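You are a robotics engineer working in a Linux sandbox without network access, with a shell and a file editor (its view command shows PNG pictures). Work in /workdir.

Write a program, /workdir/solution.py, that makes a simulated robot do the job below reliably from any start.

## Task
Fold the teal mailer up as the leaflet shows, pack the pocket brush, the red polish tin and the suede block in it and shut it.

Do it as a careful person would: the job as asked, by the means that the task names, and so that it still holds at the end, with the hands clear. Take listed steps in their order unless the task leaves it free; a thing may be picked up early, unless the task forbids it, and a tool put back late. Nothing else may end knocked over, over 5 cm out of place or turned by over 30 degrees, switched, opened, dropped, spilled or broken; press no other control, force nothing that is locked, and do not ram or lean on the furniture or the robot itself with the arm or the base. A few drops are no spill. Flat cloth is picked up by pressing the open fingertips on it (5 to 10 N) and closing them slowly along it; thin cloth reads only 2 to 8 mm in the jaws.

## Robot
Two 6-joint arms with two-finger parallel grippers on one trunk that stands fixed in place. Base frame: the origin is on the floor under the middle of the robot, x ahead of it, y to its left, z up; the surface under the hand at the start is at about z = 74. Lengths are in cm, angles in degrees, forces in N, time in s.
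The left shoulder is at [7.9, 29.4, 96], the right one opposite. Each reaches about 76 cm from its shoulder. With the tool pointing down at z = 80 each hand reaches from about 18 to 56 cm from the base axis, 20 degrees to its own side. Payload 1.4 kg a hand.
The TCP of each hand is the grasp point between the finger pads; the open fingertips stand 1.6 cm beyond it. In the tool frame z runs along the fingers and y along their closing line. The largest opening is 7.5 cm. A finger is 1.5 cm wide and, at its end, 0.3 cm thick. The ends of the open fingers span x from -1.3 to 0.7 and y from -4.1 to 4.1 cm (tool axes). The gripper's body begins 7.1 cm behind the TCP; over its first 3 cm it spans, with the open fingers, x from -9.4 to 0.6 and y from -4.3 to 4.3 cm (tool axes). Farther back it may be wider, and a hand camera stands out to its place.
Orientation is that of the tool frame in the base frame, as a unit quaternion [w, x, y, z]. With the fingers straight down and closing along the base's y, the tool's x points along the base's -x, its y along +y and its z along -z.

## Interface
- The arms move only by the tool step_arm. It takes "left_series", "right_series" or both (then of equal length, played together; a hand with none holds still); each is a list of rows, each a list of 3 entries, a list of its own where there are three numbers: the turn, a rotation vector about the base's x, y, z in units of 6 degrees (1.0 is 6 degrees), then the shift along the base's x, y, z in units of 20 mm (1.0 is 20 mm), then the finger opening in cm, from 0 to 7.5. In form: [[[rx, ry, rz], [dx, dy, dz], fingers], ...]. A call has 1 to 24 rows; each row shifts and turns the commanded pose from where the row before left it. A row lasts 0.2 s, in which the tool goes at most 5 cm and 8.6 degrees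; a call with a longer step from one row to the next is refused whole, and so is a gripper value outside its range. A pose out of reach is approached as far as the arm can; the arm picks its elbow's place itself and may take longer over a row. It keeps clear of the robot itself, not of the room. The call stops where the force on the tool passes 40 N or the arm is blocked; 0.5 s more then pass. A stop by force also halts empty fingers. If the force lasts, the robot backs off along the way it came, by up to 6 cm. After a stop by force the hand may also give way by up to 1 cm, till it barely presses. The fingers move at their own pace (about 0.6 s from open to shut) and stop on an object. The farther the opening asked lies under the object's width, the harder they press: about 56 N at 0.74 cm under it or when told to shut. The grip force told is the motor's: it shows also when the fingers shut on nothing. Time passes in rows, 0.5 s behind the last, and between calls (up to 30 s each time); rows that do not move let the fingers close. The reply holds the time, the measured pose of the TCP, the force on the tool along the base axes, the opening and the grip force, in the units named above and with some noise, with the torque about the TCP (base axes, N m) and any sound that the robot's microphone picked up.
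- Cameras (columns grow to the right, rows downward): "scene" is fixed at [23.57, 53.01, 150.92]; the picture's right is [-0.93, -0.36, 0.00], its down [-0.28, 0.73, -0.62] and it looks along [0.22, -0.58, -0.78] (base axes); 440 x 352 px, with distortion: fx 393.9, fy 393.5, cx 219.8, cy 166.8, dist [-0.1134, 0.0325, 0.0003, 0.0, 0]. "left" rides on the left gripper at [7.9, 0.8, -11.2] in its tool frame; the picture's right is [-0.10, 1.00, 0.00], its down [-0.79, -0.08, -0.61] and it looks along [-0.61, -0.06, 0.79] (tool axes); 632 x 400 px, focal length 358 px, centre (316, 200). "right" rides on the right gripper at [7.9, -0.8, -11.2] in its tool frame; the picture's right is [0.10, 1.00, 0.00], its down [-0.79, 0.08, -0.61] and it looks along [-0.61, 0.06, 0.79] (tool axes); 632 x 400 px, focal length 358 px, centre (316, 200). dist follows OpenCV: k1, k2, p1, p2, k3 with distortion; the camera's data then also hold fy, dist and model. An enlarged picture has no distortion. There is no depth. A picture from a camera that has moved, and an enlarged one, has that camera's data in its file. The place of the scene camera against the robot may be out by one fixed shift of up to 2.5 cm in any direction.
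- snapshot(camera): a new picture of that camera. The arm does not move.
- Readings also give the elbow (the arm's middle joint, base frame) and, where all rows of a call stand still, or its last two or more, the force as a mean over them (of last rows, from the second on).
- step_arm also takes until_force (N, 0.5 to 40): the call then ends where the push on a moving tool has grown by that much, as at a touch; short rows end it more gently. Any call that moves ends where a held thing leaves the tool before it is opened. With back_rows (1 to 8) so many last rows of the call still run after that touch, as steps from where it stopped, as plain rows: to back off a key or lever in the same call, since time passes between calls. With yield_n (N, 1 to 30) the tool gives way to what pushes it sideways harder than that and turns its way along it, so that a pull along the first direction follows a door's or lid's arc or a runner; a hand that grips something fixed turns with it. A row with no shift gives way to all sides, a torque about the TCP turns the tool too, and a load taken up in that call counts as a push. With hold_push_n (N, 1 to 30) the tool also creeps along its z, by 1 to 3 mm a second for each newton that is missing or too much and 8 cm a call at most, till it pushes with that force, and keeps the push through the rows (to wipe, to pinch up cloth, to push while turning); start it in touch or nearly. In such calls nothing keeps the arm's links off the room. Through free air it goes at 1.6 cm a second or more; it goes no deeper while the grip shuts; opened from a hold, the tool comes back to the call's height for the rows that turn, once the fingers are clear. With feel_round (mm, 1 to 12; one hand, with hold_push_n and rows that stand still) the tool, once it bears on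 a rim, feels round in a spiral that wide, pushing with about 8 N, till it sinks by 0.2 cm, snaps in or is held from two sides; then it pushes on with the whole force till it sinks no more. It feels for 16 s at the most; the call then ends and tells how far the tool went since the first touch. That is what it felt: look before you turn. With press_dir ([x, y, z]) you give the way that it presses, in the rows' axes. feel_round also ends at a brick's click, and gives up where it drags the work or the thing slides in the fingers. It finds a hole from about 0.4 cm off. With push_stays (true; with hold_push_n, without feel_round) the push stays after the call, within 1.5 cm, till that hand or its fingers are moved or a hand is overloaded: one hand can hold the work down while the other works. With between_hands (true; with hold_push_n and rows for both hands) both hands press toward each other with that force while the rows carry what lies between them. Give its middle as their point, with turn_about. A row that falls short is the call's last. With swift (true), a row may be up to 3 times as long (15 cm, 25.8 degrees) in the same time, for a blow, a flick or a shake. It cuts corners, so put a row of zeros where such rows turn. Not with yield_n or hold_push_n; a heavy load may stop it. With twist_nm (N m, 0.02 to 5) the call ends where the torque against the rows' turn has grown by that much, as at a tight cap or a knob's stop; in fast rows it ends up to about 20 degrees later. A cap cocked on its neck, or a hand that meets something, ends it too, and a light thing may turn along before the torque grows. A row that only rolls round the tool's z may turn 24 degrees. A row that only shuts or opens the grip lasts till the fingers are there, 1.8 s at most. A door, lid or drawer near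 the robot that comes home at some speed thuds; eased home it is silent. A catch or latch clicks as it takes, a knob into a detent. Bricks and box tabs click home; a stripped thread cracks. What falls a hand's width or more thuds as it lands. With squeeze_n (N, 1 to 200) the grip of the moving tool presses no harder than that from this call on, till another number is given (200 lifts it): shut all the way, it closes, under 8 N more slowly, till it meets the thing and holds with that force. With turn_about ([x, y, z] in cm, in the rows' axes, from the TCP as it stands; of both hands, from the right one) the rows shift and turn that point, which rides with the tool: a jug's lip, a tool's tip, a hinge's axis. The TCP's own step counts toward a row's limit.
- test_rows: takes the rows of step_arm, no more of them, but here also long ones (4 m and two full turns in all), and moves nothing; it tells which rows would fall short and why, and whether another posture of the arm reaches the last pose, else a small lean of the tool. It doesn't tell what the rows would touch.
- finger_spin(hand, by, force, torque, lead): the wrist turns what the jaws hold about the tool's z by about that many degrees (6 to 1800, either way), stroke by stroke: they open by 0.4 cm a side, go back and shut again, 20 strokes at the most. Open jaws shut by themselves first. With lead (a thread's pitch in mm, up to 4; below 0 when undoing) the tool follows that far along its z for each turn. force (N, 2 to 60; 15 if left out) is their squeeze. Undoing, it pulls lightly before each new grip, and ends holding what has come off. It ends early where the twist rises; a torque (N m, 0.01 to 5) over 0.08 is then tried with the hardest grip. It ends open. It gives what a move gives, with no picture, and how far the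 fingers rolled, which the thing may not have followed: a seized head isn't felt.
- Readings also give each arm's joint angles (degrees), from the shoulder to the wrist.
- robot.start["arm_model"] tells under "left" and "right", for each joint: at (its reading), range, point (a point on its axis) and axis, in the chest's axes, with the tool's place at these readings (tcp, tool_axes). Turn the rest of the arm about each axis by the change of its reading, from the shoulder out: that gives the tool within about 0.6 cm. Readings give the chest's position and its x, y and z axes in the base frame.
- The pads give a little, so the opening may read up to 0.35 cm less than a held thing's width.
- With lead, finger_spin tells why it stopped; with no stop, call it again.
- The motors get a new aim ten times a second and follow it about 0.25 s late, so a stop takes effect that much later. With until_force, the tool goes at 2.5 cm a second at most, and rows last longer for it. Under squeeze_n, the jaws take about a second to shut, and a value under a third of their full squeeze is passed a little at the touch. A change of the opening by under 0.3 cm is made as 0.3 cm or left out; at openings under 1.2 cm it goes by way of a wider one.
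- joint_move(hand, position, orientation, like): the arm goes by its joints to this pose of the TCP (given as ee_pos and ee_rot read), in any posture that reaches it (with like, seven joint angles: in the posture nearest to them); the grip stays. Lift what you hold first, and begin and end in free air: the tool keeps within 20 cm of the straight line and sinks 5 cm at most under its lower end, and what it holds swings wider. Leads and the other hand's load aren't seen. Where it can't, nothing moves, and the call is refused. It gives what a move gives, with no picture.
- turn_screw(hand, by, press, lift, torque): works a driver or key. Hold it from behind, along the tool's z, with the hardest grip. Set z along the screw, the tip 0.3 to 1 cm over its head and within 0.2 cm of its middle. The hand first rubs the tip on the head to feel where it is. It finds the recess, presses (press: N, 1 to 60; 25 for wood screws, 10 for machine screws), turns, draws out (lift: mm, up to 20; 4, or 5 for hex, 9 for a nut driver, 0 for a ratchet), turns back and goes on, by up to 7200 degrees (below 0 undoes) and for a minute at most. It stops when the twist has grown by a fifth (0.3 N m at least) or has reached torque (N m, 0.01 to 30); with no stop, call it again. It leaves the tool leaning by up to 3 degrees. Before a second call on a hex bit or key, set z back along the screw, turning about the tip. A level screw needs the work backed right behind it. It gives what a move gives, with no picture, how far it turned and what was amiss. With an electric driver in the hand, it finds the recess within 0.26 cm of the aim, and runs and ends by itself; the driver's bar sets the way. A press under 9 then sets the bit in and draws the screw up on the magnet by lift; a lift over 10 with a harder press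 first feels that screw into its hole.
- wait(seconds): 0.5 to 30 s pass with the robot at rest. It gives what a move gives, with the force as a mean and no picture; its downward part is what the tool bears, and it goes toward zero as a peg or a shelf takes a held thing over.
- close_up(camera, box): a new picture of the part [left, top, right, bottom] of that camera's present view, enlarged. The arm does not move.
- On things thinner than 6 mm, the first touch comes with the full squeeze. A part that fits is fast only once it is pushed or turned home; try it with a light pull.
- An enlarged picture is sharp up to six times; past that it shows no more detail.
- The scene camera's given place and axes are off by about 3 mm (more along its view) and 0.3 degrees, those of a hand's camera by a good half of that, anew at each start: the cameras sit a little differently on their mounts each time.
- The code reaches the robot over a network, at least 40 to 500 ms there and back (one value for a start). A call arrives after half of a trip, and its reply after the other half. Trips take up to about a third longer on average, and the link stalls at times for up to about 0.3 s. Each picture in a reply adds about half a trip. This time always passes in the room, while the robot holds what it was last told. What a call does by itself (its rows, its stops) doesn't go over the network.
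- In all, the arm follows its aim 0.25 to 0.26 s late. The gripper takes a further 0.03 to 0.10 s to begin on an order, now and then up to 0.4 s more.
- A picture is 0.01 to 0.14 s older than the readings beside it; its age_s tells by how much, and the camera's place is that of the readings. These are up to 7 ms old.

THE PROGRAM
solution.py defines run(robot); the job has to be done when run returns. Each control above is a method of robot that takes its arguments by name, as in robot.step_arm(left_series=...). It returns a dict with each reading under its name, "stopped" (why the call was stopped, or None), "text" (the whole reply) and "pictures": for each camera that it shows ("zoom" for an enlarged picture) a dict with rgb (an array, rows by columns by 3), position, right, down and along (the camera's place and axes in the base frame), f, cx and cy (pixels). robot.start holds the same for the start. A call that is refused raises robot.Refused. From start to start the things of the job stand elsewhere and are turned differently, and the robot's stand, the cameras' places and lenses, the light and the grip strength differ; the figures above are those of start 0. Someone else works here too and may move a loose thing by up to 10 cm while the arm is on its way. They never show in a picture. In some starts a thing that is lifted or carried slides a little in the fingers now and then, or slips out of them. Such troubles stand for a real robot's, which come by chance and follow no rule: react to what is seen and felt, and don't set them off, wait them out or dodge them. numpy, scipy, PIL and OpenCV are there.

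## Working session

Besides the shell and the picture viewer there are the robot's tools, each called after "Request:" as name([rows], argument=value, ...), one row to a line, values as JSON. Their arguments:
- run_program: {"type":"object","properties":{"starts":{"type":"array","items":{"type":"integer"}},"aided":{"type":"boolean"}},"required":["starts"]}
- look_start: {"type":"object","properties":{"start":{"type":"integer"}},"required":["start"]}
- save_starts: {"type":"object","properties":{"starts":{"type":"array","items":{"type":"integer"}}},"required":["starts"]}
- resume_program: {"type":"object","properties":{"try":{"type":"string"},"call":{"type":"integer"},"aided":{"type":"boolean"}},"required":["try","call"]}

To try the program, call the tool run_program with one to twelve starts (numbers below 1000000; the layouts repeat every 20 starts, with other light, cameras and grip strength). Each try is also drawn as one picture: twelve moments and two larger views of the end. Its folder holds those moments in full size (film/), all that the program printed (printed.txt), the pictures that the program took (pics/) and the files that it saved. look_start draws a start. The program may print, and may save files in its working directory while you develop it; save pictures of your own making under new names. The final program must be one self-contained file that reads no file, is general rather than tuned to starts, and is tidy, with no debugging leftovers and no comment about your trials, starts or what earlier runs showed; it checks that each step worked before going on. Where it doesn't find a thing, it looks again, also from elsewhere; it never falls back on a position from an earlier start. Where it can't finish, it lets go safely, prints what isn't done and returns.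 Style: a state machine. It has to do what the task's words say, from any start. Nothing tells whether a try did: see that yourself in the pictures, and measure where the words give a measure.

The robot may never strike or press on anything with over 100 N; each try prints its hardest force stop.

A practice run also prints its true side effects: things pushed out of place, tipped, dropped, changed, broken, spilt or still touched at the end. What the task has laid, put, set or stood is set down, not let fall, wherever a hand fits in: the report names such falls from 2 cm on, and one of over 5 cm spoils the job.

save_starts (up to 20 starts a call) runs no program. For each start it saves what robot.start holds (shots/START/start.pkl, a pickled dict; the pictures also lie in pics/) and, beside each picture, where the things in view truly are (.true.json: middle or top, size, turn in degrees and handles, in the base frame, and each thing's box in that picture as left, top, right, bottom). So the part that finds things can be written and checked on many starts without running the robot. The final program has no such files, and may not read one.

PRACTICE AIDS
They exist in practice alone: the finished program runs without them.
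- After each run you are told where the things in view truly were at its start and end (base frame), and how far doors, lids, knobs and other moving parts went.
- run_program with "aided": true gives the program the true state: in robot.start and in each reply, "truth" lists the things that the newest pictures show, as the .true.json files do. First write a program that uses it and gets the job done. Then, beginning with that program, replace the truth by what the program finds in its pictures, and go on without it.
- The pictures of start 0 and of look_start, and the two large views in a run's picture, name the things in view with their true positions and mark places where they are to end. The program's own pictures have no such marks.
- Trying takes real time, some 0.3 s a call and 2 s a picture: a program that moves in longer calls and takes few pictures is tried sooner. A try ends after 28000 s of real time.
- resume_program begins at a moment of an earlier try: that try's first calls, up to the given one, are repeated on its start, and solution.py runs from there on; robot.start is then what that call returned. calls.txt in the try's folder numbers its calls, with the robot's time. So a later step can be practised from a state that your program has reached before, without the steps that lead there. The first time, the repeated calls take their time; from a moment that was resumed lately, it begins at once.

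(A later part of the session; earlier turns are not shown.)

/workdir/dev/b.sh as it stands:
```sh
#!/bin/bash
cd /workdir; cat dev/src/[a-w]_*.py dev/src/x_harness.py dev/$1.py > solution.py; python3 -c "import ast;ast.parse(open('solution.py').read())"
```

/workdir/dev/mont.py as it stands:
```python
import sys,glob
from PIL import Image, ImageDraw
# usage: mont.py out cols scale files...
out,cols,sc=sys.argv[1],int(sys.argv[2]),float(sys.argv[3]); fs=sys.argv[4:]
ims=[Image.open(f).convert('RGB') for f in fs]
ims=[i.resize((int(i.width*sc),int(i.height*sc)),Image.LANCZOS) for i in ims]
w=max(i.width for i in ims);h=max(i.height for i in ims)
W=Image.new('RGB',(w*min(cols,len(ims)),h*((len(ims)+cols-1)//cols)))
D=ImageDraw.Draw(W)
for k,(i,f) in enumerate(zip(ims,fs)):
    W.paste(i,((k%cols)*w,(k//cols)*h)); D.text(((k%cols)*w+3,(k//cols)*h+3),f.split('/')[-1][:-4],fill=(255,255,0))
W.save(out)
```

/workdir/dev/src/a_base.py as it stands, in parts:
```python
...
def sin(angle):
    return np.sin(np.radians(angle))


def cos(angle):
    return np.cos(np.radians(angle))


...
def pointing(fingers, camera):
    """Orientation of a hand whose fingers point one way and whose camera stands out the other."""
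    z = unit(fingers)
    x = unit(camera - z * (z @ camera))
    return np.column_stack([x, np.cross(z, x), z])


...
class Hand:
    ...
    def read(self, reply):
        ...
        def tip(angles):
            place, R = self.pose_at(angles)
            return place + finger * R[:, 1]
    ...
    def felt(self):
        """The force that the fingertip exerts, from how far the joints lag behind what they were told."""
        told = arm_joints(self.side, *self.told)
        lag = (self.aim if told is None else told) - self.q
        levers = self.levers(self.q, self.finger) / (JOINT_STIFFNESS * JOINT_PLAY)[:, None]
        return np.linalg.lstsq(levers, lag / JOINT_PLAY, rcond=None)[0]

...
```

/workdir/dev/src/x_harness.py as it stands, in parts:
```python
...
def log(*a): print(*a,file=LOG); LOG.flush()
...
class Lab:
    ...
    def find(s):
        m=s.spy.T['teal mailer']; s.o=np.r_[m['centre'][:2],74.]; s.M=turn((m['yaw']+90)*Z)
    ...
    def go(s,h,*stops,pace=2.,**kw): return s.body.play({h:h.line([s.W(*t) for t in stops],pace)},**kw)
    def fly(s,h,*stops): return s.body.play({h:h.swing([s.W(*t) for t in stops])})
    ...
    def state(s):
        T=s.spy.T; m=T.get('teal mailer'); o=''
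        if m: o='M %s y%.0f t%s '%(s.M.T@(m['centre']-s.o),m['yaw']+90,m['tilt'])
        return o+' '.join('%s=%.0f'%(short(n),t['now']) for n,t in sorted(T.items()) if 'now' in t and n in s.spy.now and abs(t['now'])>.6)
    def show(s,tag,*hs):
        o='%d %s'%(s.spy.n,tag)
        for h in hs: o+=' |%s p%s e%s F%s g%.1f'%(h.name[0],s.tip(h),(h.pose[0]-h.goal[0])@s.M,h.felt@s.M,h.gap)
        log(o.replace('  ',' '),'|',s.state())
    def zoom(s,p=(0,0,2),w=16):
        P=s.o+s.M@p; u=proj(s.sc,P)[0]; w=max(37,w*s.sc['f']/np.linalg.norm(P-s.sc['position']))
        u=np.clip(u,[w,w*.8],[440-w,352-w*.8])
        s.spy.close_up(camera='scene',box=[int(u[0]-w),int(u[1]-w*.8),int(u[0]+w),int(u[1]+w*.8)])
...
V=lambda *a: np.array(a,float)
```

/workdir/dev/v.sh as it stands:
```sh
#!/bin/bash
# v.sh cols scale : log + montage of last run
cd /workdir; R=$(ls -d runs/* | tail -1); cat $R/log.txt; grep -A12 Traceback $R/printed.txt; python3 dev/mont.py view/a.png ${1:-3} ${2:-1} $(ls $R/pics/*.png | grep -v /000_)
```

```bash
cd /workdir; cut -c1-300 $(ls -d runs/* | tail -1)/log.txt
```

```text
3 hold |r p[ 8.3 1.5 -0.5] e[-0.7 -0.5 -0.8] F[ -0.5  0.1 -21.5] g0.0 | M [0.  0.  0.1] y-22 t0 
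55 7 0.2 [-10.9   2.6  -0. ] push [-8.3  1.7  1.2] [ 3.5  0.2 -2.1] lift [-7.5  1.3  3.7] [0.4 0.5 0. ] M [0.  0.  0.1] y-22 t0 
55 12 0.2 [-11.    2.4  -0. ] push [-6.6  1.1  2.9] [1.1 0.2 0.8] lift [-5.6  0.7  5.9] [-1.   0.5  1. ] M [0.1 0.  0.1] y-22 t0 
55 12 0.6 [-10.8   2.2  -0.1] push [-6.4  1.2  2.8] [-0.  -0.1  1.8] lift [-5.4  0.6  5.8] [-1.7  0.3  1.6] M [0.1 0.  0.1] y-23 t0 
47 7 0.2 [-10.8   2.4  -0.1] push [-10.1   2.2   0.1] [11.3  0.8 -6.3] lift [-10.    2.2   1.1] [ 8.8  0.4 -1.1] M [0.  0.  0.3] y-23 t3 BW=3 FW=2
47 12 0.2 [-10.9   2.4  -0. ] push [-6.1  1.1  2.7] [1.4 0.3 2. ] lift [-4.5  0.5  6.2] [-1.4  0.5  1.6] M [0.3 0.1 0.1] y-23 t0 FW=-1 LFE=1
47 12 0.6 [-10.8   2.6  -0.1] push [-5.1  0.9  3.8] [-2.2  0.2  3.5] lift [-4.3  0.6  6.4] [-2.   0.3  2.1] M [0.  0.  0.1] y-23 t0 LFE=1
40 7 0.2 [-11.4   2.8  -0.1] push [-6.9  1.4  1.8] [-0.2  0.2  1.9] lift [-5.9  1.2  4.1] [-1.3  0.2  1.8] M [0.  0.  0.1] y-23 t0 LFE=1 RFE=1
NOTE 43 [] {'left hand out of reach, approached as far as the arm can': 'row 2 (row 2: the arm would meet the other arm; short by 0.4 cm and 0.0 degrees)'}
40 12 0.2 [-11.5   2.8  -0.1] push [-4.8  0.9  3.6] [1.4 0.3 0.4] lift [-4.3  0.8  4.7] [0. 0. 0.] M [0.  0.  0.1] y-23 t0 LFE=1 RFE=1
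NOTE 47 [] {'left hand out of reach, approached as far as the arm can': 'row 6 (row 6: the arm would meet the other arm; short by 0.7 cm and 1.0 degrees)'}
40 12 0.6 [-10.8   2.7  -0. ] push [-4.3  0.9  4. ] [0. 0. 0.] lift [-3.8  0.6  6.6] [-1.  -0.5  0.1] M [0.  0.  0.1] y-23 t0 LFE=1
NOTE 53 [] {'left hand out of reach, approached as far as the arm can': 'row 2 (row 2: the arm would meet the other arm; short by 0.3 cm and 0.0 degrees)'}
33 7 0.2 [-11.1   2.7  -0. ] push [-6.3  1.4  2.3] [ 2.1  0.4 -3.4] lift [-5.7  1.2  3.3] [0. 0. 0.] M [0.  0.  0.1] y-23 t0 LFE=1 RFE=1
NOTE 57 [] {'left hand out of reach, approached as far as the arm can': 'row 6 (row 6: the arm would meet the other arm; short by 2.2 cm and 4.0 degrees)'}
NOTE 58 [] {'left hand out of reach, approached as far as the arm can': 'row 1 (row 1: the arm would meet the other arm; short by 0.6 cm and 1.0 degrees)'}
33 12 0.2 [-11.1   2.8  -0. ] push [-5.   1.5  2.9] [0. 0. 0.] lift [-5.   1.5  2.9] [0. 0. 0.] M [0.  0.  0.1] y-23 t0 LFE=1 RFE=1
NOTE 62 [] {'left hand out of reach, approached as far as the arm can': 'row 5 (row 5: the arm would meet the other arm; short by 0.4 cm and 1.0 degrees)'}
NOTE 63 [] {'left hand out of reach, approached as far as the arm can': 'row 1 (row 1: the arm would meet the other arm; short by 2.8 cm and 5.0 degrees)'}
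33 12 0.6 [-10.8   2.6  -0. ] push [-10.    2.4   0.1] [0. 0. 0.] lift [-10.    2.4   0.1] [0. 0. 0.] M [0.  0.  0.1] y-23 t0 LFE=1 RFE=1
NOTE 65 [] {'left hand out of reach, approached as far as the arm can': 'row 2 (row 2: the arm would meet the other arm; short by 0.5 cm and 3.0 degrees)'}
NOTE 69 [] {'left hand out of reach, approached as far as the arm can': 'row 1 (row 1: the arm would meet the other arm; short by 0.8 cm and 1.0 degrees)'}
25 7 0.2 [-9.9  2.4  0.1] push [-5.7  1.4  1.7] [0.7 0.2 0.9] lift [-5.5  1.3  1.8] [0. 0. 0.] M [0.  0.  0.1] y-23 t0 LFE=1 RFE=1
NOTE 73 [] {'left hand out of reach, approached as far as the arm can': 'row 5 (row 5: the arm would meet the other arm; short by 0.8 cm and 1.0 degrees)'}
NOTE 74 [] {'left hand out of reach, approached as far as the arm can': 'row 1 (row 1: the arm would meet the other arm; short by 0.7 cm and 2.0 degrees)'}
25 12 0.2 [-11.    2.9  -0.1] push [-5.4  1.6  1.9] [0. 0. 0.] lift [-5.4  1.6  1.9] [0. 0. 0.] M [0.  0.  0.1] y-23 t0 LFE=1 RFE=1
NOTE 78 [] {'left hand out of reach, approached as far as the arm can': 'row 5 (row 5: the arm would meet the other arm; short by 1.2 cm and 2.0 degrees)'}
NOTE 79 [] {'left hand out of reach, approached as far as the arm can': 'row 1 (row 1: the arm would meet the other arm; short by 1.0 cm and 3.0 degrees)'}
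25 12 0.6 [-10.6   2.7  -0. ] push [-5.4  1.5  2. ] [0. 0. 0.] lift [-5.4  1.5  2. ] [0. 0. 0.] M [0.1 0.  0.1] y-23 t0 LFE=1 RFE=1
NOTE 83 [] {'left hand out of reach, approached as far as the arm can': 'row 2 (row 2: the arm would meet the other arm; short by 1.0 cm and 2.0 degrees)'}
NOTE 84 [] {'left hand out of reach, approached as far as the arm can': 'row 1 (row 1: the arm would meet the other arm; short by 1.6 cm and 2.0 degrees)'}
15 7 0.2 [-10.6   2.6  -0.1] push [-10.5   2.7  -0.1] [0. 0. 0.] lift [-10.5   2.7  -0.1] [0. 0. 0.] M [0.  0.  0.1] y-23 t0 LFE=1 RFE=1
NOTE 88 [] {'left hand out of reach, approached as far as the arm can': 'row 2 (row 2: the arm would meet the other arm; short by 1.1 cm and 2.0 degrees)'}
NOTE 89 [] {'left hand out of reach, approached as far as the arm can': 'row 1 (row 1: the arm would meet the other arm; short by 2.7 cm and 4.0 degrees)'}
15 12 0.2 [-10.6   2.5  -0.1] push [-10.5   2.5  -0.1] [0. 0. 0.] lift [-10.5   2.5  -0.1] [0. 0. 0.] M [0.  0.  0.1] y-23 t0 LFE=1 RFE=1
NOTE 93 [] {'left hand out of reach, approached as far as the arm can': 'row 2 (row 2: the arm would meet the other arm; short by 0.6 cm and 1.0 degrees)'}
NOTE 94 [] {'left hand out of reach, approached as far as the arm can': 'row 1 (row 1: the arm would meet the other arm; short by 3.4 cm and 6.0 degrees)'}
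15 12 0.6 [-10.2   2.4  -0. ] push [-10.2   2.4   0. ] [0. 0. 0.] lift [-10.2   2.4   0. ] [0. 0. 0.] M [0.  0.  0.1] y-23 t0 LFE=1 RFE=1
```

```bash
cd /workdir; cat > dev/x4.py <<'EOF'
def run(robot):
    A=Lab(robot,9); L,R=A.L,A.R
    LH=pointing(V(0,-.4,-1),V(-1,0,0))
    A.fly(R,([0,-25,12],pointing(V(0,.3,-1),V(-1,0,0))))
    A.fly(L,([-2.2,0,10],LH,0)); A.go(L,([-2.2,0,.4],)); A.go(L,([-2.2,0,.3],None,None,[0,0,-5]),pace=1); A.show('hold',L);A.go(L,([-2.2,0,.3],None,None,[0,0,-20]),pace=1); A.show('hold',L)
    g=7.5; e=-18.76
    for tilt in (47,40,32,24,16,8,0):
      for push in (3,5,8):
        A.find()
        T=pointing(V(0,sin(tilt),-cos(tilt)),V(-1,0,0))
        if tilt<20: g=3
        sg=np.sign(T[1,1]); off=T[:,1]*sg*(g/2+.25); R.finger=-sg*(g/2+.25)
        if tilt==0: T=pointing(V(0,sin(4),-cos(4)),V(-1,0,0))
        try:
            A.go(R,(V(-2.2,e-.6,1.5)+off,T,g),(V(-2.2,e-.6,.3)+off,),pace=1.5)
            A.go(R,(V(-2.2,e-.6,-.1)+off,T,g,[0,0,-2]),pace=.2);  o=A.tip(R); z=o[2]
            A.go(R,(V(-2.2,e-.1,z)+off,T,g,[0,2,-1.5]),(None,None,None,[0,push+1,-1.5]),pace=.2); p=A.tip(R); F=R.felt@A.M
            A.go(R,(V(-2.2,e-.1,z+.8)+off,None,None,[0,push,0]),pace=.15); q=A.tip(R)
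            log(tilt,push,o,'push',p,F,'lift',q,R.felt@A.M,A.state())
            A.go(R,(V(-2.2,e-1.5,1.5)+off,None,None,[0,0,0]),pace=1.5)
        except Setback as x: log(x)
EOF
dev/b.sh x4
```

```text
(no output)
```

Request:
run_program(starts=[9], aided=true)

```text
start 9: the program ran to its end; ended at 172 s after 110 calls; force stops 0; side effects: care box is still touched; picture: runs/020_start9/film.png
truly, at the start (base frame, cm): teal mailer middle [41.1, -4.5, 74.1], turned -112.0 degrees; pocket brush middle [53.4, 19.4, 75.0], turned -10.0 degrees; teal mailer inside top [41.5, -4.6, 74.2], turned -112.0 degrees; red polish tin middle [65.1, -39.6, 74.9], turned 12.0 degrees; suede block middle [43.8, -28.6, 74.9], turned 52.0 degrees; teal mailer front wall middle [34.3, -1.7, 74.1], turned to 0.0 degrees (shut 90.0, open 0.0); teal mailer right inner wall middle [34.9, -19.5, 74.1], turned to -0.0 degrees (shut 90.0, open 0.0); teal mailer left front ear middle [38.2, 7.5, 74.1], turned to -0.0 degrees (shut 90.0, open 0.0); teal mailer right wall top middle [36.0, -17.0, 74.1], turned to -0.0 degrees (shut 90.0, open 0.0); teal mailer right outer wall middle [37.0, -14.4, 74.1], turned to -0.0 degrees (shut 90.0, open 0.0); teal mailer right front ear middle [30.6, -10.9, 74.1], turned to -0.0 degrees (shut 90.0, open 0.0); teal mailer right back ear middle [44.1, -16.4, 74.1], turned to 0.0 degrees (shut 90.0, open 0.0); teal mailer left outer wall middle [45.2, 5.4, 74.1], turned to -0.0 degrees (shut 90.0, open 0.0); teal mailer left wall top middle [46.3, 8.0, 74.1], turned to -0.0 degrees (shut 90.0, open 0.0); teal mailer right lid wing middle [51.4, -18.6, 74.1], turned to 0.0 degrees (shut 90.0, open 0.0); teal mailer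 left inner wall middle [47.3, 10.6, 74.1], turned to -0.0 degrees (shut 90.0, open 0.0)
truly, at the end (base frame, cm): teal mailer middle [41.2, -4.4, 74.1], turned -112.0 degrees; pocket brush middle [53.4, 19.4, 75.0], turned -10.0 degrees; teal mailer inside top [41.5, -4.6, 74.2], turned -112.0 degrees; red polish tin middle [65.1, -39.6, 74.9], turned 12.0 degrees; suede block middle [43.8, -28.6, 74.9], turned 52.0 degrees; teal mailer right inner wall middle [35.0, -19.5, 74.2], turned to 1.2 degrees (shut 90.0, open 0.0); teal mailer front wall middle [34.3, -1.6, 74.1], turned to 0.0 degrees (shut 90.0, open 0.0); teal mailer right wall top middle [36.0, -16.9, 74.1], turned to 1.2 degrees (shut 90.0, open 0.0); teal mailer right outer wall middle [37.1, -14.3, 74.1], turned to 0.2 degrees (shut 90.0, open 0.0); teal mailer back wall middle [48.1, -7.2, 74.1], turned to 0.0 degrees (shut 90.0, open 0.0); teal mailer right front ear middle [30.7, -10.9, 74.1], turned to 0.0 degrees (shut 90.0, open 0.0); teal mailer left outer wall middle [45.2, 5.5, 74.1], turned to 0.0 degrees (shut 90.0, open 0.0); teal mailer left front ear middle [38.2, 7.5, 74.1], turned to 0.0 degrees (shut 90.0, open 0.0); teal mailer left wall top middle [46.3, 8.1, 74.1], turned to -0.0 degrees (shut 90.0, open 0.0); teal mailer right back ear middle [44.2, -16.4, 74.1], turned to 0.0 degrees (shut 90.0, open 0.0); teal mailer left back ear middle [51.6, 2.0, 74.1], turned to 0.0 degrees (shut 90.0, open 0.0)
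truly, parts that move: teal mailer front wall turns from 90 (shut) to 0 (open) degrees: 0 at the start, 0 to 0 on the way, 0 at the end; teal mailer right inner wall turns from 90 (shut) to 0 (open) degrees: -0 at the start, -0 to 10.8 on the way, 1.2 at the end; teal mailer left front ear turns from 90 (shut) to 0 (open) degrees: -0 at the start, -0 to -0 on the way, 0 at the end; teal mailer right wall top turns from 90 (shut) to 0 (open) degrees: -0 at the start, -0.1 to 10.8 on the way, 1.2 at the end; teal mailer right outer wall turns from 90 (shut) to 0 (open) degrees: -0 at the start, -0 to 4.8 on the way, 0.2 at the end; teal mailer right front ear turns from 90 (shut) to 0 (open) degrees: -0 at the start, -0 to -0 on the way, 0 at the end; teal mailer right back ear turns from 90 (shut) to 0 (open) degrees: 0 at the start, 0 to 0 on the way, 0 at the end; teal mailer left outer wall turns from 90 (shut) to 0 (open) degrees: -0 at the start, -0 to -0 on the way, 0 at the end
```

```bash
cd /workdir; cut -c1-300 $(ls -d runs/* | tail -1)/log.txt
```

```text
4 hold |l p[-2.6 0.1 0.2] e[-0.4 0.1 -0.1] F[-0.3 -0.3 -4.1] g0.0 | M [0.  0.  0.1] y-22 t0 
5 hold |l p[-2.7 0.3 -0.1] e[-0.5 0.3 -0.4] F[ -0.  -0.9 -19.9] g0.0 | M [0.  0.  0.1] y-22 t0 
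47 3 [ -2.7 -19.5  -0.1] push [ -2.7 -18.9  -0.1] [ 0.2  6.4 -5.1] lift [ -2.  -18.3   1. ] [-0.1  0.8  0.2] M [0.  0.  0.1] y-22 t0 
47 5 [ -2.7 -19.5  -0.1] push [ -2.5 -18.8  -0. ] [ 0.1  8.2 -4.9] lift [ -2.5 -18.8   0.6] [0.2 3.5 1.5] M [0.  0.  0.1] y-22 t0 RIW=2 RWT=2
47 8 [ -2.5 -19.6  -0.1] push [ -2.5 -18.8  -0. ] [ 0.3 11.6 -5.4] lift [ -1.8 -17.2   2. ] [ 0.4  2.8 -0.7] M [0.  0.  0.1] y-22 t0 RIW=1 RWT=1
40 3 [ -2.7 -19.5  -0.1] push [ -2.4 -18.9  -0.1] [ 0.4  6.5 -5.3] lift [ -2.2 -18.3   0.9] [ 0.8 -0.6  4.6] M [0.  0.  0.1] y-22 t0 RIW=1 RWT=1
40 5 [ -2.5 -19.6  -0.1] push [ -2.3 -18.4  -0. ] [ 0.8  5.1 -1.3] lift [ -2.3 -18.3   1. ] [0.9 2.3 2.6] M [0.  0.  0.1] y-22 t0 RIW=5 ROW=4 RWT=5
40 8 [ -2.5 -19.4  -0.1] push [ -2.3 -18.8  -0. ] [ 0.5 10.5 -4. ] lift [ -1.7 -16.8   2. ] [0.5 0.6 2.7] M [0.  0.  0.1] y-22 t0 RIW=1 RWT=1
32 3 [ -2.7 -19.6  -0.1] push [ -2.4 -18.9  -0. ] [ 0.4  5.1 -3.7] lift [ -2.3 -18.3   1. ] [0.7 0.5 3. ] M [0.  0.  0.1] y-22 t0 RIW=1 RWT=1
32 5 [ -2.7 -19.5  -0.1] push [ -2.4 -18.4   0. ] [ 0.6  5.3 -1.9] lift [ -2.4 -18.3   1.1] [0.8 2.9 1.9] M [0.  0.  0.1] y-22 t0 RIW=5 ROW=5 RWT=6
32 8 [ -2.5 -19.5  -0.2] push [ -2.3 -18.4   0. ] [ 0.4  8.7 -3.1] lift [ -2.3 -18.1   1.2] [0.7 6.  0.9] M [0.  0.  0.1] y-22 t0 RIW=11 RWT=11
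24 3 [ -2.8 -19.8  -0.1] push [ -2.5 -18.9  -0.1] [ 0.5  4.2 -1.3] lift [ -2.2 -18.4   1. ] [0.7 1.6 1.9] M [0.  0.  0.1] y-22 t0 RIW=1 RWT=1
24 5 [ -2.6 -19.5  -0.1] push [ -2.3 -18.8  -0. ] [ 0.3  6.3 -2.6] lift [ -2.2 -18.7   0.8] [0.5 3.7 4.4] M [0.  0.  0.1] y-22 t0 RIW=4 ROW=2 RWT=4
24 8 [ -2.9 -19.6  -0.1] push [ -2.4 -18.7   0. ] [ 0.5  9.1 -2.7] lift [ -2.4 -18.7   0.9] [0.6 6.3 4.6] M [0.  0.  0.1] y-22 t0 RIW=5 RWT=5
16 3 [ -2.7 -19.6  -0.1] push [ -2.5 -18.9  -0.1] [ 0.6  4.4 -3.4] lift [ -2.5 -18.8   0.7] [0.8 1.6 4.7] M [-0.   0.1  0.1] y-22 t0 RIW=1 ROW=3 RWT=2
16 5 [ -2.6 -19.6  -0.1] push [ -2.4 -18.8  -0.1] [ 0.5  6.4 -2.8] lift [ -2.4 -18.8   0.8] [0.7 4.2 3.3] M [0.  0.  0.1] y-22 t0 RIW=3 ROW=2 RWT=3
16 8 [ -2.8 -19.7  -0.1] push [ -2.4 -18.8  -0. ] [ 0.4  9.3 -3.2] lift [ -2.3 -18.7   1. ] [0.7 7.5 1.5] M [0.  0.  0.1] y-22 t0 RIW=6 RWT=6
8 3 [ -2.8 -19.7  -0.1] push [ -2.6 -19.   -0.1] [ 0.5  3.9 -0.5] lift [ -2.6 -18.9   0.8] [1.  2.6 4.5] M [0.  0.  0.1] y-22 t0 RIW=2 ROW=3 RWT=2
8 5 [ -2.6 -19.7  -0.1] push [ -2.5 -18.8  -0.1] [ 0.3  5.7 -1.1] lift [ -2.4 -18.8   0.9] [0.8 4.7 2.1] M [0.  0.  0.1] y-22 t0 RIW=4 ROW=2 RWT=4
8 8 [ -2.7 -19.9  -0.1] push [ -2.4 -18.8  -0. ] [ 0.2  8.8 -2.4] lift [ -2.4 -18.7   0.9] [0.8 7.7 1.2] M [0.1 0.  0.1] y-22 t0 RIW=6 RWT=6
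0 3 [ -2.6 -19.6  -0.1] push [ -2.5 -19.   -0.1] [ 0.3  4.1 -2.6] lift [ -2.4 -19.    0.7] [0.7 3.2 3.1] M [0.  0.  0.1] y-22 t0 RIW=1 ROW=2 RWT=2
0 5 [ -2.6 -19.6  -0.1] push [ -2.6 -18.9  -0. ] [ 0.5  6.1 -3.4] lift [ -2.6 -18.9   0.6] [1.  5.  3.8] M [0.  0.  0.1] y-22 t0 ROW=2 RWT=1
0 8 [ -2.6 -19.8  -0.1] push [ -2.5 -18.8  -0.1] [ 0.4  8.8 -3.6] lift [ -2.5 -18.8   0.5] [0.9 7.5 4.3] M [0.  0.  0.1] y-22 t0 ROW=2
```

```bash
cd /workdir
cat > dev/x5.py <<'EOF'
def overfold(A,h,hinge,out,length,T,g,tag,top=175,push=7):
    sg=np.sign(T[:,1]@(Z-out)); off=T[:,1]*sg*(g/2+.25); h.finger=-sg*(g/2+.25)
    rad=lambda t: out*cos(t)+Z*sin(t)
    e=hinge+out*length
    A.go(h,(e+.6*out+1.5*Z+off,T,g),(e+.6*out+.3*Z+off,),pace=1.5)
    A.go(h,(e+.6*out-.1*Z+off,T,g,-2*Z),pace=.2); z=A.tip(h)[2]; o=hinge+z*Z+off
    A.go(h,(o+out*(length+.1),T,g,-2*out-1.5*Z),(None,None,None,-(push+1)*out-1.5*Z),pace=.2); A.show(tag+' push',h)
    for t in (10,25,40):
        A.go(h,(o+rad(t)*(length+.1),None,None,-push*rad(t/2)),pace=.15); A.show((tag,t),h)
    A.go(h,(o+rad(40)*(length+.1),None,None,V(0,0,0)),(o+rad(30)*(length+1.2),),(o+out*(length+1.2)+.4*Z,),pace=.8); A.show('free',h)
    d=T[:,2]*.9
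    A.go(h,(o+rad(16)*(length+.1)+d,None,None,-3*out),pace=.3); A.show('in',h)
    for t in (30,45,60,75):
        A.go(h,(o+rad(t)*(length)+d,None,None,-3*rad(t/2)),pace=.4); A.show((tag,t),h)
    r=length-1.2
    for t in (90,110,130,150,165,top):
        A.go(h,(o+rad(t-8)*r+.3*rad(t-98),None,None,V(0,0,0)),(o+rad(t)*r+.3*rad(t-90),),pace=.5); A.show((tag,t),h)
    A.go(h,(None,None,None,-6*Z)); A.show('press',h); A.zoom()
    A.go(h,(None,None,None,0*Z),*[(o+rad(t)*r+.3*rad(t-90),) for t in (150,130,110,90,70,50)],pace=.7); A.show('back',h); A.zoom()
def run(robot):
    A=Lab(robot,9); L,R=A.L,A.R
    T=pointing(V(sin(22),0,-cos(22)),V(0,1,0))
    A.fly(L,([-14,8,12],T,3))
    RH=pointing(V(-.25,.7,-1),V(1,-1,0))
    A.fly(R,([3.5,-2,10],RH,0)); A.go(R,([3.5,-2,.5],)); A.go(R,([3.5,-2,.5],None,None,[0,0,-20]),pace=1); A.show('hold',R)
    overfold(A,L,V(-4.85,2.2,0),V(-1,0,0),5.16,T,3,'front')
EOF
dev/b.sh x5
```

```text
(no output)
```

Request:
run_program(starts=[9], aided=true)

```text
start 9: the program ran to its end; ended at 52 s after 26 calls; force stops 0; side effects: care box is still touched; picture: runs/021_start9/film.png
truly, at the start (base frame, cm): teal mailer middle [41.1, -4.5, 74.1], turned -112.0 degrees; pocket brush middle [53.4, 19.4, 75.0], turned -10.0 degrees; teal mailer inside top [41.5, -4.6, 74.2], turned -112.0 degrees; red polish tin middle [65.1, -39.6, 74.9], turned 12.0 degrees; suede block middle [43.8, -28.6, 74.9], turned 52.0 degrees; teal mailer front wall middle [34.3, -1.7, 74.1], turned to 0.0 degrees (shut 90.0, open 0.0); teal mailer right inner wall middle [34.9, -19.5, 74.1], turned to -0.0 degrees (shut 90.0, open 0.0); teal mailer left front ear middle [38.2, 7.5, 74.1], turned to -0.0 degrees (shut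 90.0, open 0.0); teal mailer right wall top middle [36.0, -17.0, 74.1], turned to -0.0 degrees (shut 90.0, open 0.0); teal mailer right outer wall middle [37.0, -14.4, 74.1], turned to -0.0 degrees (shut 90.0, open 0.0); teal mailer right front ear middle [30.6, -10.9, 74.1], turned to -0.0 degrees (shut 90.0, open 0.0); teal mailer right back ear middle [44.1, -16.4, 74.1], turned to 0.0 degrees (shut 90.0, open 0.0); teal mailer left outer wall middle [45.2, 5.4, 74.1], turned to -0.0 degrees (shut 90.0, open 0.0); teal mailer left wall top middle [46.3, 8.0, 74.1], turned to -0.0 degrees (shut 90.0, open 0.0); teal mailer right lid wing middle [51.4, -18.6, 74.1], turned to 0.0 degrees (shut 90.0, open 0.0); teal mailer left inner wall middle [47.3, 10.6, 74.1], turned to -0.0 degrees (shut 90.0, open 0.0)
truly, at the end (base frame, cm): teal mailer middle [42.4, -5.3, 74.1], turned -111.0 degrees; pocket brush middle [53.4, 19.4, 75.0], turned -10.0 degrees; teal mailer inside top [42.7, -5.5, 74.2], turned -111.0 degrees; red polish tin middle [65.1, -39.6, 74.9], turned 12.0 degrees; suede block middle [43.8, -28.6, 74.9], turned 52.0 degrees; teal mailer back wall middle [49.3, -8.1, 74.1], turned to 0.0 degrees (shut 90.0, open 0.0); teal mailer front wall middle [35.5, -2.6, 74.1], turned to 0.2 degrees (shut 90.0, open 0.0); teal mailer right back ear middle [45.5, -17.2, 74.1], turned to 0.0 degrees (shut 90.0, open 0.0); teal mailer right outer wall middle [38.5, -15.3, 74.1], turned to 0.0 degrees (shut 90.0, open 0.0); teal mailer left front ear middle [39.2, 6.6, 74.1], turned to 0.0 degrees (shut 90.0, open 0.0); teal mailer right wall top middle [37.4, -17.9, 74.1], turned to -0.0 degrees (shut 90.0, open 0.0); teal mailer lid middle [56.1, -10.7, 74.1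], turned to -0.0 degrees (shut 90.0, open 0.0); teal mailer left outer wall middle [46.3, 4.6, 74.1], turned to 0.1 degrees (shut 90.0, open 0.0); teal mailer right lid wing middle [52.9, -19.3, 74.1], turned to 0.0 degrees (shut 90.0, open 0.0); teal mailer right front ear middle [32.0, -11.9, 74.1], turned to 0.0 degrees (shut 90.0, open 0.0); teal mailer right inner wall middle [36.4, -20.5, 74.1], turned to -0.0 degrees (shut 90.0, open 0.0)
truly, parts that move: teal mailer front wall turns from 90 (shut) to 0 (open) degrees: 0 at the start, 0 to 0.2 on the way, 0.2 at the end; teal mailer right inner wall turns from 90 (shut) to 0 (open) degrees: -0 at the start, -0 to -0 on the way, -0 at the end; teal mailer left front ear turns from 90 (shut) to 0 (open) degrees: -0 at the start, -0 to -0 on the way, 0 at the end; teal mailer right wall top turns from 90 (shut) to 0 (open) degrees: -0 at the start, -0 to -0 on the way, -0 at the end; teal mailer right outer wall turns from 90 (shut) to 0 (open) degrees: -0 at the start, -0 to -0 on the way, 0 at the end; teal mailer right front ear turns from 90 (shut) to 0 (open) degrees: -0 at the start, -0 to -0 on the way, 0 at the end; teal mailer right back ear turns from 90 (shut) to 0 (open) degrees: 0 at the start, 0 to 0 on the way, 0 at the end; teal mailer left outer wall turns from 90 (shut) to 0 (open) degrees: -0 at the start, -0 to 0.1 on the way, 0.1 at the end
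```

```bash
cd /workdir; dev/v.sh 2 0.8 | cut -c1-260
```

```text
4 hold |r p[ 2.8 -2.4 -0.1] e[-0.7 -0.4 -0.6] F[ -0.5 -0.8 -17.8] g0.0 | M [0.  0.  0.1] y-22 t0 
7 front push |l p[-10.1  2.3 -0. ] e[0. 0.1 0. ] F[ 8.1 0.2 -2.7] g3.1 | M [0.  0.  0.1] y-22 t0 
8 ('front', 10) |l p[-5.7 0.9 3.1] e[ 4.3 -1.3 2.5] F[-2.  0.6 2.9] g3.0 | M [0.1 0.  0.1] y-23 t0 
9 ('front', 25) |l p[-5.6 1.3 3.9] e[ 3.9 -0.9 2. ] F[-2.  0.1 2.9] g3.0 | M [0.1 0.  0.1] y-23 t0 
10 ('front', 40) |l p[-5.4 1.4 4.8] e[ 3.3 -0.8 1.6] F[-0.6 0.  0.5] g3.0 | M [0.1 0.  0.1] y-23 t0 
11 free |l p[-11.4  2.3  0. ] e[-0.2 0.1 -0.3] F[ 0.1 -0.1 0.6] g3.0 | M [0.1 0.  0.1] y-23 t0 
12 in |l p[-8.  1.7 1.3] e[ 1.5 -0.5 0.8] F[ 1.1 0.4 -1.3] g3.0 | M [0.1 0.  0.1] y-23 t0 
13 ('front', 30) |l p[-7.4 1.8 2.3] e[ 1.5 -0.4 0.8] F[-0.8 0.1 1.6] g3.0 | M [0.1 0.  0.1] y-23 t0 
14 ('front', 45) |l p[-6.8 1.9 3.1] e[ 1.3 -0.3 0.5] F[-0.9 0.  1.1] g3.0 | M [0.1 0.  0.1] y-23 t0 
15 ('front', 60) |l p[-6.  1.9 3.7] e[ 1.1 -0.3 0.2] F[ 0.8 0.4 -2.8] g3.0 | M [0.1 0.  0.1] y-23 t0 
16 ('front', 75) |l p[-6.1 2.  3.9] e[-0.3 -0.2 -0.2] F[ 3.1 0.6 -4.1] g3.0 | M [0.1 0.  0.1] y-23 t0 
17 ('front', 90) |l p[-6.3 2.  4. ] e[-1.2 -0.2 0.1] F[ 4.1 0.9 -5.6] g3.0 | M [0.1 0.  0.1] y-23 t0 
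18 ('front', 110) |l p[-6.4 2.  4.3] e[-2.6 -0.2 0.4] F[ 7.9  1.2 -10.4] g3.0 | M [0.1 0.  0.1] y-23 t0 
19 ('front', 130) |l p[-6.4 2.  4.5] e[-3.8 -0.3 1.1] F[ 11.6  1.6 -15.4] g2.9 | M [0.1 0.  0.1] y-23 t0 
20 ('front', 150) |l p[-6.  1.7 4.4] e[-4.4 -0.6 1.9] F[ 14.3  1.8 -19.3] g2.9 | M [ 0.6 -0.1  0.1] y-22 t0 
21 ('front', 165) |l p[-5.6 1.6 4.2] e[-4.4 -0.7 2.7] F[ 15.7  1.9 -22. ] g2.9 | M [ 1.1 -0.2  0.1] y-22 t0 
22 ('front', 175) |l p[-5.4 1.5 4. ] e[-4.4 -0.9 3.2] F[ 16.6  2. -23.8] g2.9 | M [ 1.4 -0.3  0.1] y-21 t0 
NOTE 23 [] {'left hand out of reach, approached as far as the arm can': 'row 2 (row 2: the arm would meet the other arm; short by 1.3 cm and 2.0 degrees)'}
23 press |l p[-5.4 1.5 3.9] e[0. 0. 0.] F[0. 0. 0.] g2.9 | M [ 1.5 -0.3  0.1] y-21 t0 
NOTE 25 [] {'left hand out of reach, approached as far as the arm can': 'row 2 (row 2: the arm would meet the other arm; short by 1.0 cm and 1.0 degrees)'}
25 back |l p[-5.4 1.4 3.9] e[0. 0. 0.] F[0. 0. 0.] g2.9 | M [ 1.5 -0.3  0.1] y-21 t0 
```

```bash
cd /workdir; python3 dev/mont.py view/a.png 2 1 runs/021_start9/pics/*zoom*.png runs/021_start9/film/02* runs/021_start9/film/05*; ls runs/021_start9/pics
```

```text
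000_left.json
000_left.png
000_right.json
000_right.png
000_scene.json
000_scene.png
031_zoom.json
031_zoom.png
033_zoom.json
033_zoom.png
```

View /workdir/view/a.png

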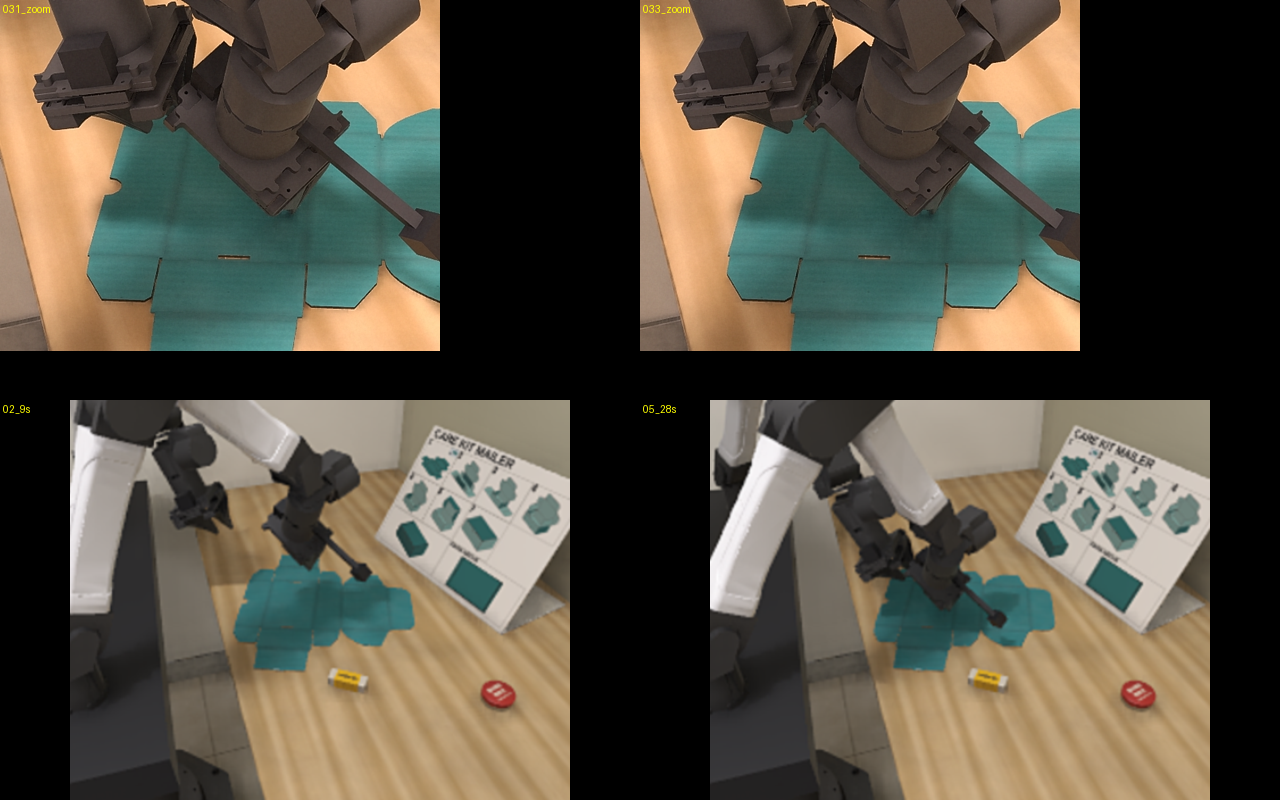

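```bash
cd /workdir; python3 - <<'EOF'
s=open('dev/x5.py').read()
s=s[:s.index('def run')]+'''def run(robot):
    A=Lab(robot,9); L,R=A.L,A.R
    T=pointing(V(0,sin(22),-cos(22)),V(-1,0,0))
    A.fly(R,([-3,-22,12],T,3))
    LH=pointing(V(0,-.6,-1),V(-1,0,0))
    A.fly(L,([-6,6,10],LH,0)); A.go(L,([-6,6,.5],)); A.go(L,([-6,6,.5],None,None,[0,0,-20]),pace=1); A.show('hold',L)
    overfold(A,R,V(-6.9,-7.84,0),V(0,-1,0),4.38,T,3,'ear',push=6)
    A.go(R,([-6.9,-16,6],),([-2.2,-21,6],)); A.find()
    overfold(A,R,V(-2.2,-13.77,0),V(0,-1,0),5,T,3,'inner',push=6)
'''
open('dev/x5.py','w').write(s)
EOF
dev/b.sh x5
```

```text
(no output)
```

Request:
run_program(starts=[9], aided=true)

```text
start 9: the program ran to its end; ended at 87 s after 49 calls; force stops 0; side effects: care box front is still touched; picture: runs/022_start9/film.png
truly, at the start (base frame, cm): teal mailer middle [41.1, -4.5, 74.1], turned -112.0 degrees; pocket brush middle [53.4, 19.4, 75.0], turned -10.0 degrees; teal mailer inside top [41.5, -4.6, 74.2], turned -112.0 degrees; red polish tin middle [65.1, -39.6, 74.9], turned 12.0 degrees; suede block middle [43.8, -28.6, 74.9], turned 52.0 degrees; teal mailer front wall middle [34.3, -1.7, 74.1], turned to 0.0 degrees (shut 90.0, open 0.0); teal mailer right inner wall middle [34.9, -19.5, 74.1], turned to -0.0 degrees (shut 90.0, open 0.0); teal mailer left front ear middle [38.2, 7.5, 74.1], turned to -0.0 degrees (shut 90.0, open 0.0); teal mailer right wall top middle [36.0, -17.0, 74.1], turned to -0.0 degrees (shut 90.0, open 0.0); teal mailer right outer wall middle [37.0, -14.4, 74.1], turned to -0.0 degrees (shut 90.0, open 0.0); teal mailer right front ear middle [30.6, -10.9, 74.1], turned to -0.0 degrees (shut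 90.0, open 0.0); teal mailer right back ear middle [44.1, -16.4, 74.1], turned to 0.0 degrees (shut 90.0, open 0.0); teal mailer left outer wall middle [45.2, 5.4, 74.1], turned to -0.0 degrees (shut 90.0, open 0.0); teal mailer left wall top middle [46.3, 8.0, 74.1], turned to -0.0 degrees (shut 90.0, open 0.0); teal mailer right lid wing middle [51.4, -18.6, 74.1], turned to 0.0 degrees (shut 90.0, open 0.0); teal mailer left inner wall middle [47.3, 10.6, 74.1], turned to -0.0 degrees (shut 90.0, open 0.0)
truly, at the end (base frame, cm): teal mailer middle [41.1, -4.5, 74.1], turned -112.0 degrees; pocket brush middle [53.4, 19.4, 75.0], turned -10.0 degrees; teal mailer inside top [41.5, -4.6, 74.2], turned -112.0 degrees; red polish tin middle [65.1, -39.6, 74.9], turned 12.0 degrees; suede block middle [43.8, -28.6, 74.9], turned 52.0 degrees; teal mailer left front ear middle [38.1, 7.5, 74.1], turned to 0.0 degrees (shut 90.0, open 0.0); teal mailer right inner wall middle [35.0, -19.5, 74.2], turned to 1.0 degrees (shut 90.0, open 0.0); teal mailer right wall top middle [36.0, -17.0, 74.1], turned to 0.9 degrees (shut 90.0, open 0.0); teal mailer front wall middle [34.3, -1.7, 74.1], turned to 0.0 degrees (shut 90.0, open 0.0); teal mailer right outer wall middle [37.1, -14.4, 74.1], turned to -0.0 degrees (shut 90.0, open 0.0); teal mailer left outer wall middle [45.2, 5.4, 74.1], turned to 0.0 degrees (shut 90.0, open 0.0); teal mailer right front ear middle [30.6, -10.9, 74.1], turned to 0.0 degrees (shut 90.0, open 0.0); teal mailer left wall top middle [46.3, 8.1, 74.1], turned to -0.0 degrees (shut 90.0, open 0.0); teal mailer left inner wall middle [47.3, 10.6, 74.1], turned to -0.0 degrees (shut 90.0, open 0.0); teal mailer right back ear middle [44.1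, -16.4, 74.1], turned to -0.0 degrees (shut 90.0, open 0.0); teal mailer left back ear middle [51.6, 2.0, 74.1], turned to 0.0 degrees (shut 90.0, open 0.0)
truly, parts that move: teal mailer front wall turns from 90 (shut) to 0 (open) degrees: 0 at the start, 0 to 0 on the way, 0 at the end; teal mailer right inner wall turns from 90 (shut) to 0 (open) degrees: -0 at the start, -0 to 1 on the way, 1 at the end; teal mailer left front ear turns from 90 (shut) to 0 (open) degrees: -0 at the start, -0 to -0 on the way, 0 at the end; teal mailer right wall top turns from 90 (shut) to 0 (open) degrees: -0 at the start, -0 to 0.9 on the way, 0.9 at the end; teal mailer right outer wall turns from 90 (shut) to 0 (open) degrees: -0 at the start, -0 to 0.1 on the way, -0 at the end; teal mailer right front ear turns from 90 (shut) to 0 (open) degrees: -0 at the start, -0 to -0 on the way, 0 at the end; teal mailer right back ear turns from 90 (shut) to 0 (open) degrees: 0 at the start, 0 to 0 on the way, -0 at the end; teal mailer left outer wall turns from 90 (shut) to 0 (open) degrees: -0 at the start, -0 to -0 on the way, 0 at the end
```

```bash
cd /workdir; dev/v.sh 2 0.8 | cut -c1-260
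```

```text
4 hold |l p[-6.4 6.3 0.1] e[-0.4 0.3 -0.4] F[ -0.2 -1.3 -20.2] g0.0 | M [0.  0.  0.1] y-22 t0 
7 ear push |r p[-5.7 -9.4 1.1] e[1.1 2.8 1.3] F[ 0.  2.4 -1.6] g3.0 | M [0.  0.  0.1] y-22 t0 
8 ('ear', 10) |r p[-5.5 -9.1 2.1] e[1.4 3.1 1.6] F[-0.1 -0.5 2.2] g3.0 | M [0.  0.  0.1] y-22 t0 
9 ('ear', 25) |r p[-5.5 -9.1 3. ] e[1.3 2.8 1.4] F[-0.4 0.8 -1.3] g3.0 | M [0.  0.  0.1] y-22 t0 
10 ('ear', 40) |r p[-5.8 -8.5 3.9] e[1. 2.7 1.3] F[ 0. -1.1 1.6] g3.0 | M [0.  0.  0.1] y-22 t0 
11 free |r p[ -6.9 -13.6  0.2] e[-0. -0.2 -0.1] F[-0.3 1.7 -3.4] g3.0 | M [0.  0.  0.1] y-22 t0 
12 in |r p[ -6.4 -10.5  0.8] e[0.5 1.3 0.6] F[-0.2 2.2 -3. ] g3.0 | M [0.  0.  0.1] y-22 t0 
13 ('ear', 30) |r p[-6.2 -9.7 2. ] e[0.7 1.6 0.8] F[ 0.2 0.5 -0.6] g3.0 | M [0.  0.  0.1] y-22 t0 
14 ('ear', 45) |r p[-6.4 -9.2 2.7] e[0.5 1.3 0.6] F[ 0.2 -0.8 1.5] g3.0 | M [0.  0.  0.1] y-22 t0 
15 ('ear', 60) |r p[-6.3 -8.5 3.4] e[0.6 1.1 0.6] F[-0.2 0.6 -1.3] g3.0 | M [0.  0.  0.1] y-22 t0 
16 ('ear', 75) |r p[-6.5 -7.9 3.4] e[0.4 0.7 0.2] F[-0.5 1. -2.6] g3.0 | M [0.  0.  0.1] y-22 t0 
17 ('ear', 90) |r p[-6.9 -8.3 3.1] e[-0. -0.1 0. ] F[-0.4 1.2 -3.2] g3.0 | M [0.  0.  0.1] y-22 t0 
18 ('ear', 110) |r p[-6.8 -7.1 2.9] e[ 0.1 -0. -0. ] F[-0.6 1.8 -4.2] g3.0 | M [0.  0.  0.1] y-22 t0 
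19 ('ear', 130) |r p[-6.8 -6.3 2.4] e[ 0.1 -0.2 -0.1] F[-0.5 2.4 -4.9] g3.0 | M [0.  0.  0.1] y-22 t0 
20 ('ear', 150) |r p[-6.9 -5.5 1.6] e[-0.1 -0.2 -0.2] F[-0.2 1.5 -3. ] g3.0 | M [0.  0.  0.1] y-22 t0 
21 ('ear', 165) |r p[-7. -5.  0.9] e[-0.1 -0.2 -0.1] F[-0.1 1.6 -2.9] g3.0 | M [0.  0.  0.1] y-22 t0 
22 ('ear', 175) |r p[-6.9 -4.8 0.4] e[-0. -0.1 -0.1] F[-0.2 1.4 -2.9] g3.0 | M [0.  0.  0.1] y-22 t0 
23 press |r p[-7. -5. 0.] e[-0.1 -0.3 -0.4] F[-0.1 1. -7.1] g3.0 | M [0.  0.  0.1] y-22 t0 
25 back |r p[ -7.1 -10.2  2.1] e[-0.2 -0.1 -0. ] F[ 0.  0.9 -1.5] g3.0 | M [0.  0.  0.1] y-22 t0 
30 inner push |r p[ -2.2 -18.8  0. ] e[0. 0.1 0.1] F[ 0.2 8.4 -5. ] g3.1 | M [0.  0.  0.1] y-22 t0 
31 ('inner', 10) |r p[ -1.7 -17.2  1.4] e[0.5 1.5 0.7] F[ 0.5 2.5 -0.2] g3.0 | M [0.  0.  0.1] y-22 t0 RIW=1 RWT=1
32 ('inner', 25) |r p[ -1.1 -16.2  2.9] e[1.1 2.1 1. ] F[-0.3 0.8 -0.7] g3.0 | M [0.  0.  0.1] y-22 t0 RIW=1 RWT=1
33 ('inner', 40) |r p[ -1.3 -15.5  4.1] e[0.8 2.1 1.1] F[ 0. -0.3 0.9] g3.0 | M [0.  0.  0.1] y-22 t0 RIW=1 RWT=1
34 free |r p[ -2.3 -20.1  0.3] e[-0.1 -0.2 0. ] F[-0.1 2.1 -4.4] g3.0 | M [0.  0.  0.1] y-22 t0 RIW=1 RWT=1
35 in |r p[ -1.6 -17.5  0.8] e[0.6 0.8 0.4] F[-0.3 2.9 -4.6] g3.0 | M [0.  0.  0.1] y-22 t0 RIW=1 RWT=1
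36 ('inner', 30) |r p[ -1.6 -16.8  2. ] e[0.5 1. 0.5] F[-0.2 0.5 -0.2] g3.0 | M [0.  0.  0.1] y-22 t0 RIW=1 RWT=1
37 ('inner', 45) |r p[ -1.8 -15.9  3. ] e[0.4 1. 0.5] F[-0. -0.8 1.3] g3.0 | M [0.  0.  0.1] y-22 t0 RIW=1 RWT=1
38 ('inner', 60) |r p[ -1.8 -15.1  3.8] e[0.4 0.8 0.5] F[-0.2 0.7 -2.2] g3.0 | M [0.  0.  0.1] y-22 t0 RIW=1 RWT=1
39 ('inner', 75) |r p[ -1.7 -13.9  4.4] e[0.5 0.8 0.5] F[-0.2 1.6 -3.6] g3.0 | M [0.  0.  0.1] y-22 t0 RIW=1 RWT=1
40 ('inner', 90) |r p[ -2.3 -14.2  3.7] e[-0.1 -0.1 0. ] F[-0.2 1.1 -3.2] g3.0 | M [0.  0.  0.1] y-22 t0 RIW=1 RWT=1
41 ('inner', 110) |r p[ -2.2 -12.8  3.6] e[-0. -0. 0.] F[ 0.1 2. -4.2] g3.0 | M [0.  0.  0.1] y-22 t0 RIW=1 RWT=1
42 ('inner', 130) |r p[ -2.3 -11.5  3. ] e[-0.1 0. -0. ] F[ 0.3 2. -3.7] g3.0 | M [0.  0.  0.1] y-22 t0 RIW=1 RWT=1
43 ('inner', 150) |r p[ -2.2 -10.7  2. ] e[ 0. -0.1 -0. ] F[-0.1 2. -4.3] g3.0 | M [0.  0.  0.1] y-22 t0 RIW=1 RWT=1
44 ('inner', 165) |r p[ -2.3 -10.2  1.3] e[-0.1 -0.  0.1] F[ 0.1 1.8 -3.6] g3.0 | M [0.  0.  0.1] y-22 t0 RIW=1 RWT=1
45 ('inner', 175) |r p[ -2.3 -10.  0.6] e[-0.1 -0.  0.1] F[ 0.2 1.5 -3. ] g3.0 | M [0.  0.  0.1] y-22 t0 RIW=1 RWT=1
46 press |r p[ -2.1 -10.5  0.1] e[ 0.1 -0.4 -0.5] F[-0.3 1.6 -7.5] g3.0 | M [0.  0.  0.1] y-22 t0 RIW=1 RWT=1
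48 back |r p[ -2.2 -16.5  2.7] e[-0. -0.1 0.1] F[-0.1 2. -4.1] g3.0 | M [0.  0.  0.1] y-22 t0 RIW=1 RWT=1
```

```bash
cd /workdir; cat > dev/x6.py <<'EOF'
def run(robot):
    A=Lab(robot,9); L,R=A.L,A.R
    LH=pointing(V(0,-.6,-1),V(-1,0,0))
    A.fly(R,([-3,-22,12],pointing(V(0,.3,-1),V(-1,0,0)),2))
    A.fly(L,([-6,6,10],LH,0)); A.go(L,([-6,6,.5],)); A.go(L,([-6,6,.5],None,None,[0,0,-20]),pace=1); A.show('hold',L)
    g=2; e=-12.22; a=-6.9
    for tilt in (3,8,14,22,30):
      for push in (2,3.5,5,7):
        A.find()
        T=pointing(V(0,sin(tilt),-cos(tilt)),V(-1,0,0))
        sg=np.sign(T[1,1]); off=T[:,1]*sg*(g/2+.25); R.finger=-sg*(g/2+.25)
        A.go(R,(V(a,e-.6,1.5)+off,T,g),(V(a,e-.6,.3)+off,),pace=1.5)
        if tilt<8: off=T[:,1]*sg*(g/2+.25)
        A.go(R,(V(a,e-.6,-.1)+off,T,g,[0,0,-3]),pace=.2);  o=A.tip(R); z=o[2]
        A.go(R,(V(a,e-.1,z)+off,T,g,[0,2,-3]),(None,None,None,[0,push+2.5,-3]),pace=.2); p=A.tip(R); F=R.felt@A.M
        A.go(R,(None,None,None,[0,push,-1]),(V(a,e-.1,z+.7)+off,None,None,[0,push,0]),pace=.12); q=A.tip(R)
        log(tilt,push,o,'push',p,F,'lift',q,R.felt@A.M,A.state())
        A.go(R,(V(a,e-1.5,1.5)+off,None,None,[0,0,0]),(V(a,e+.8,2)+off,),(V(a,e+.8,.2)+off,None,None,[0,0,-4]),(V(a,e+.8,1.5)+off,None,None,[0,0,0]),pace=1)
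EOF
dev/b.sh x6
```

```text
(no output)
```

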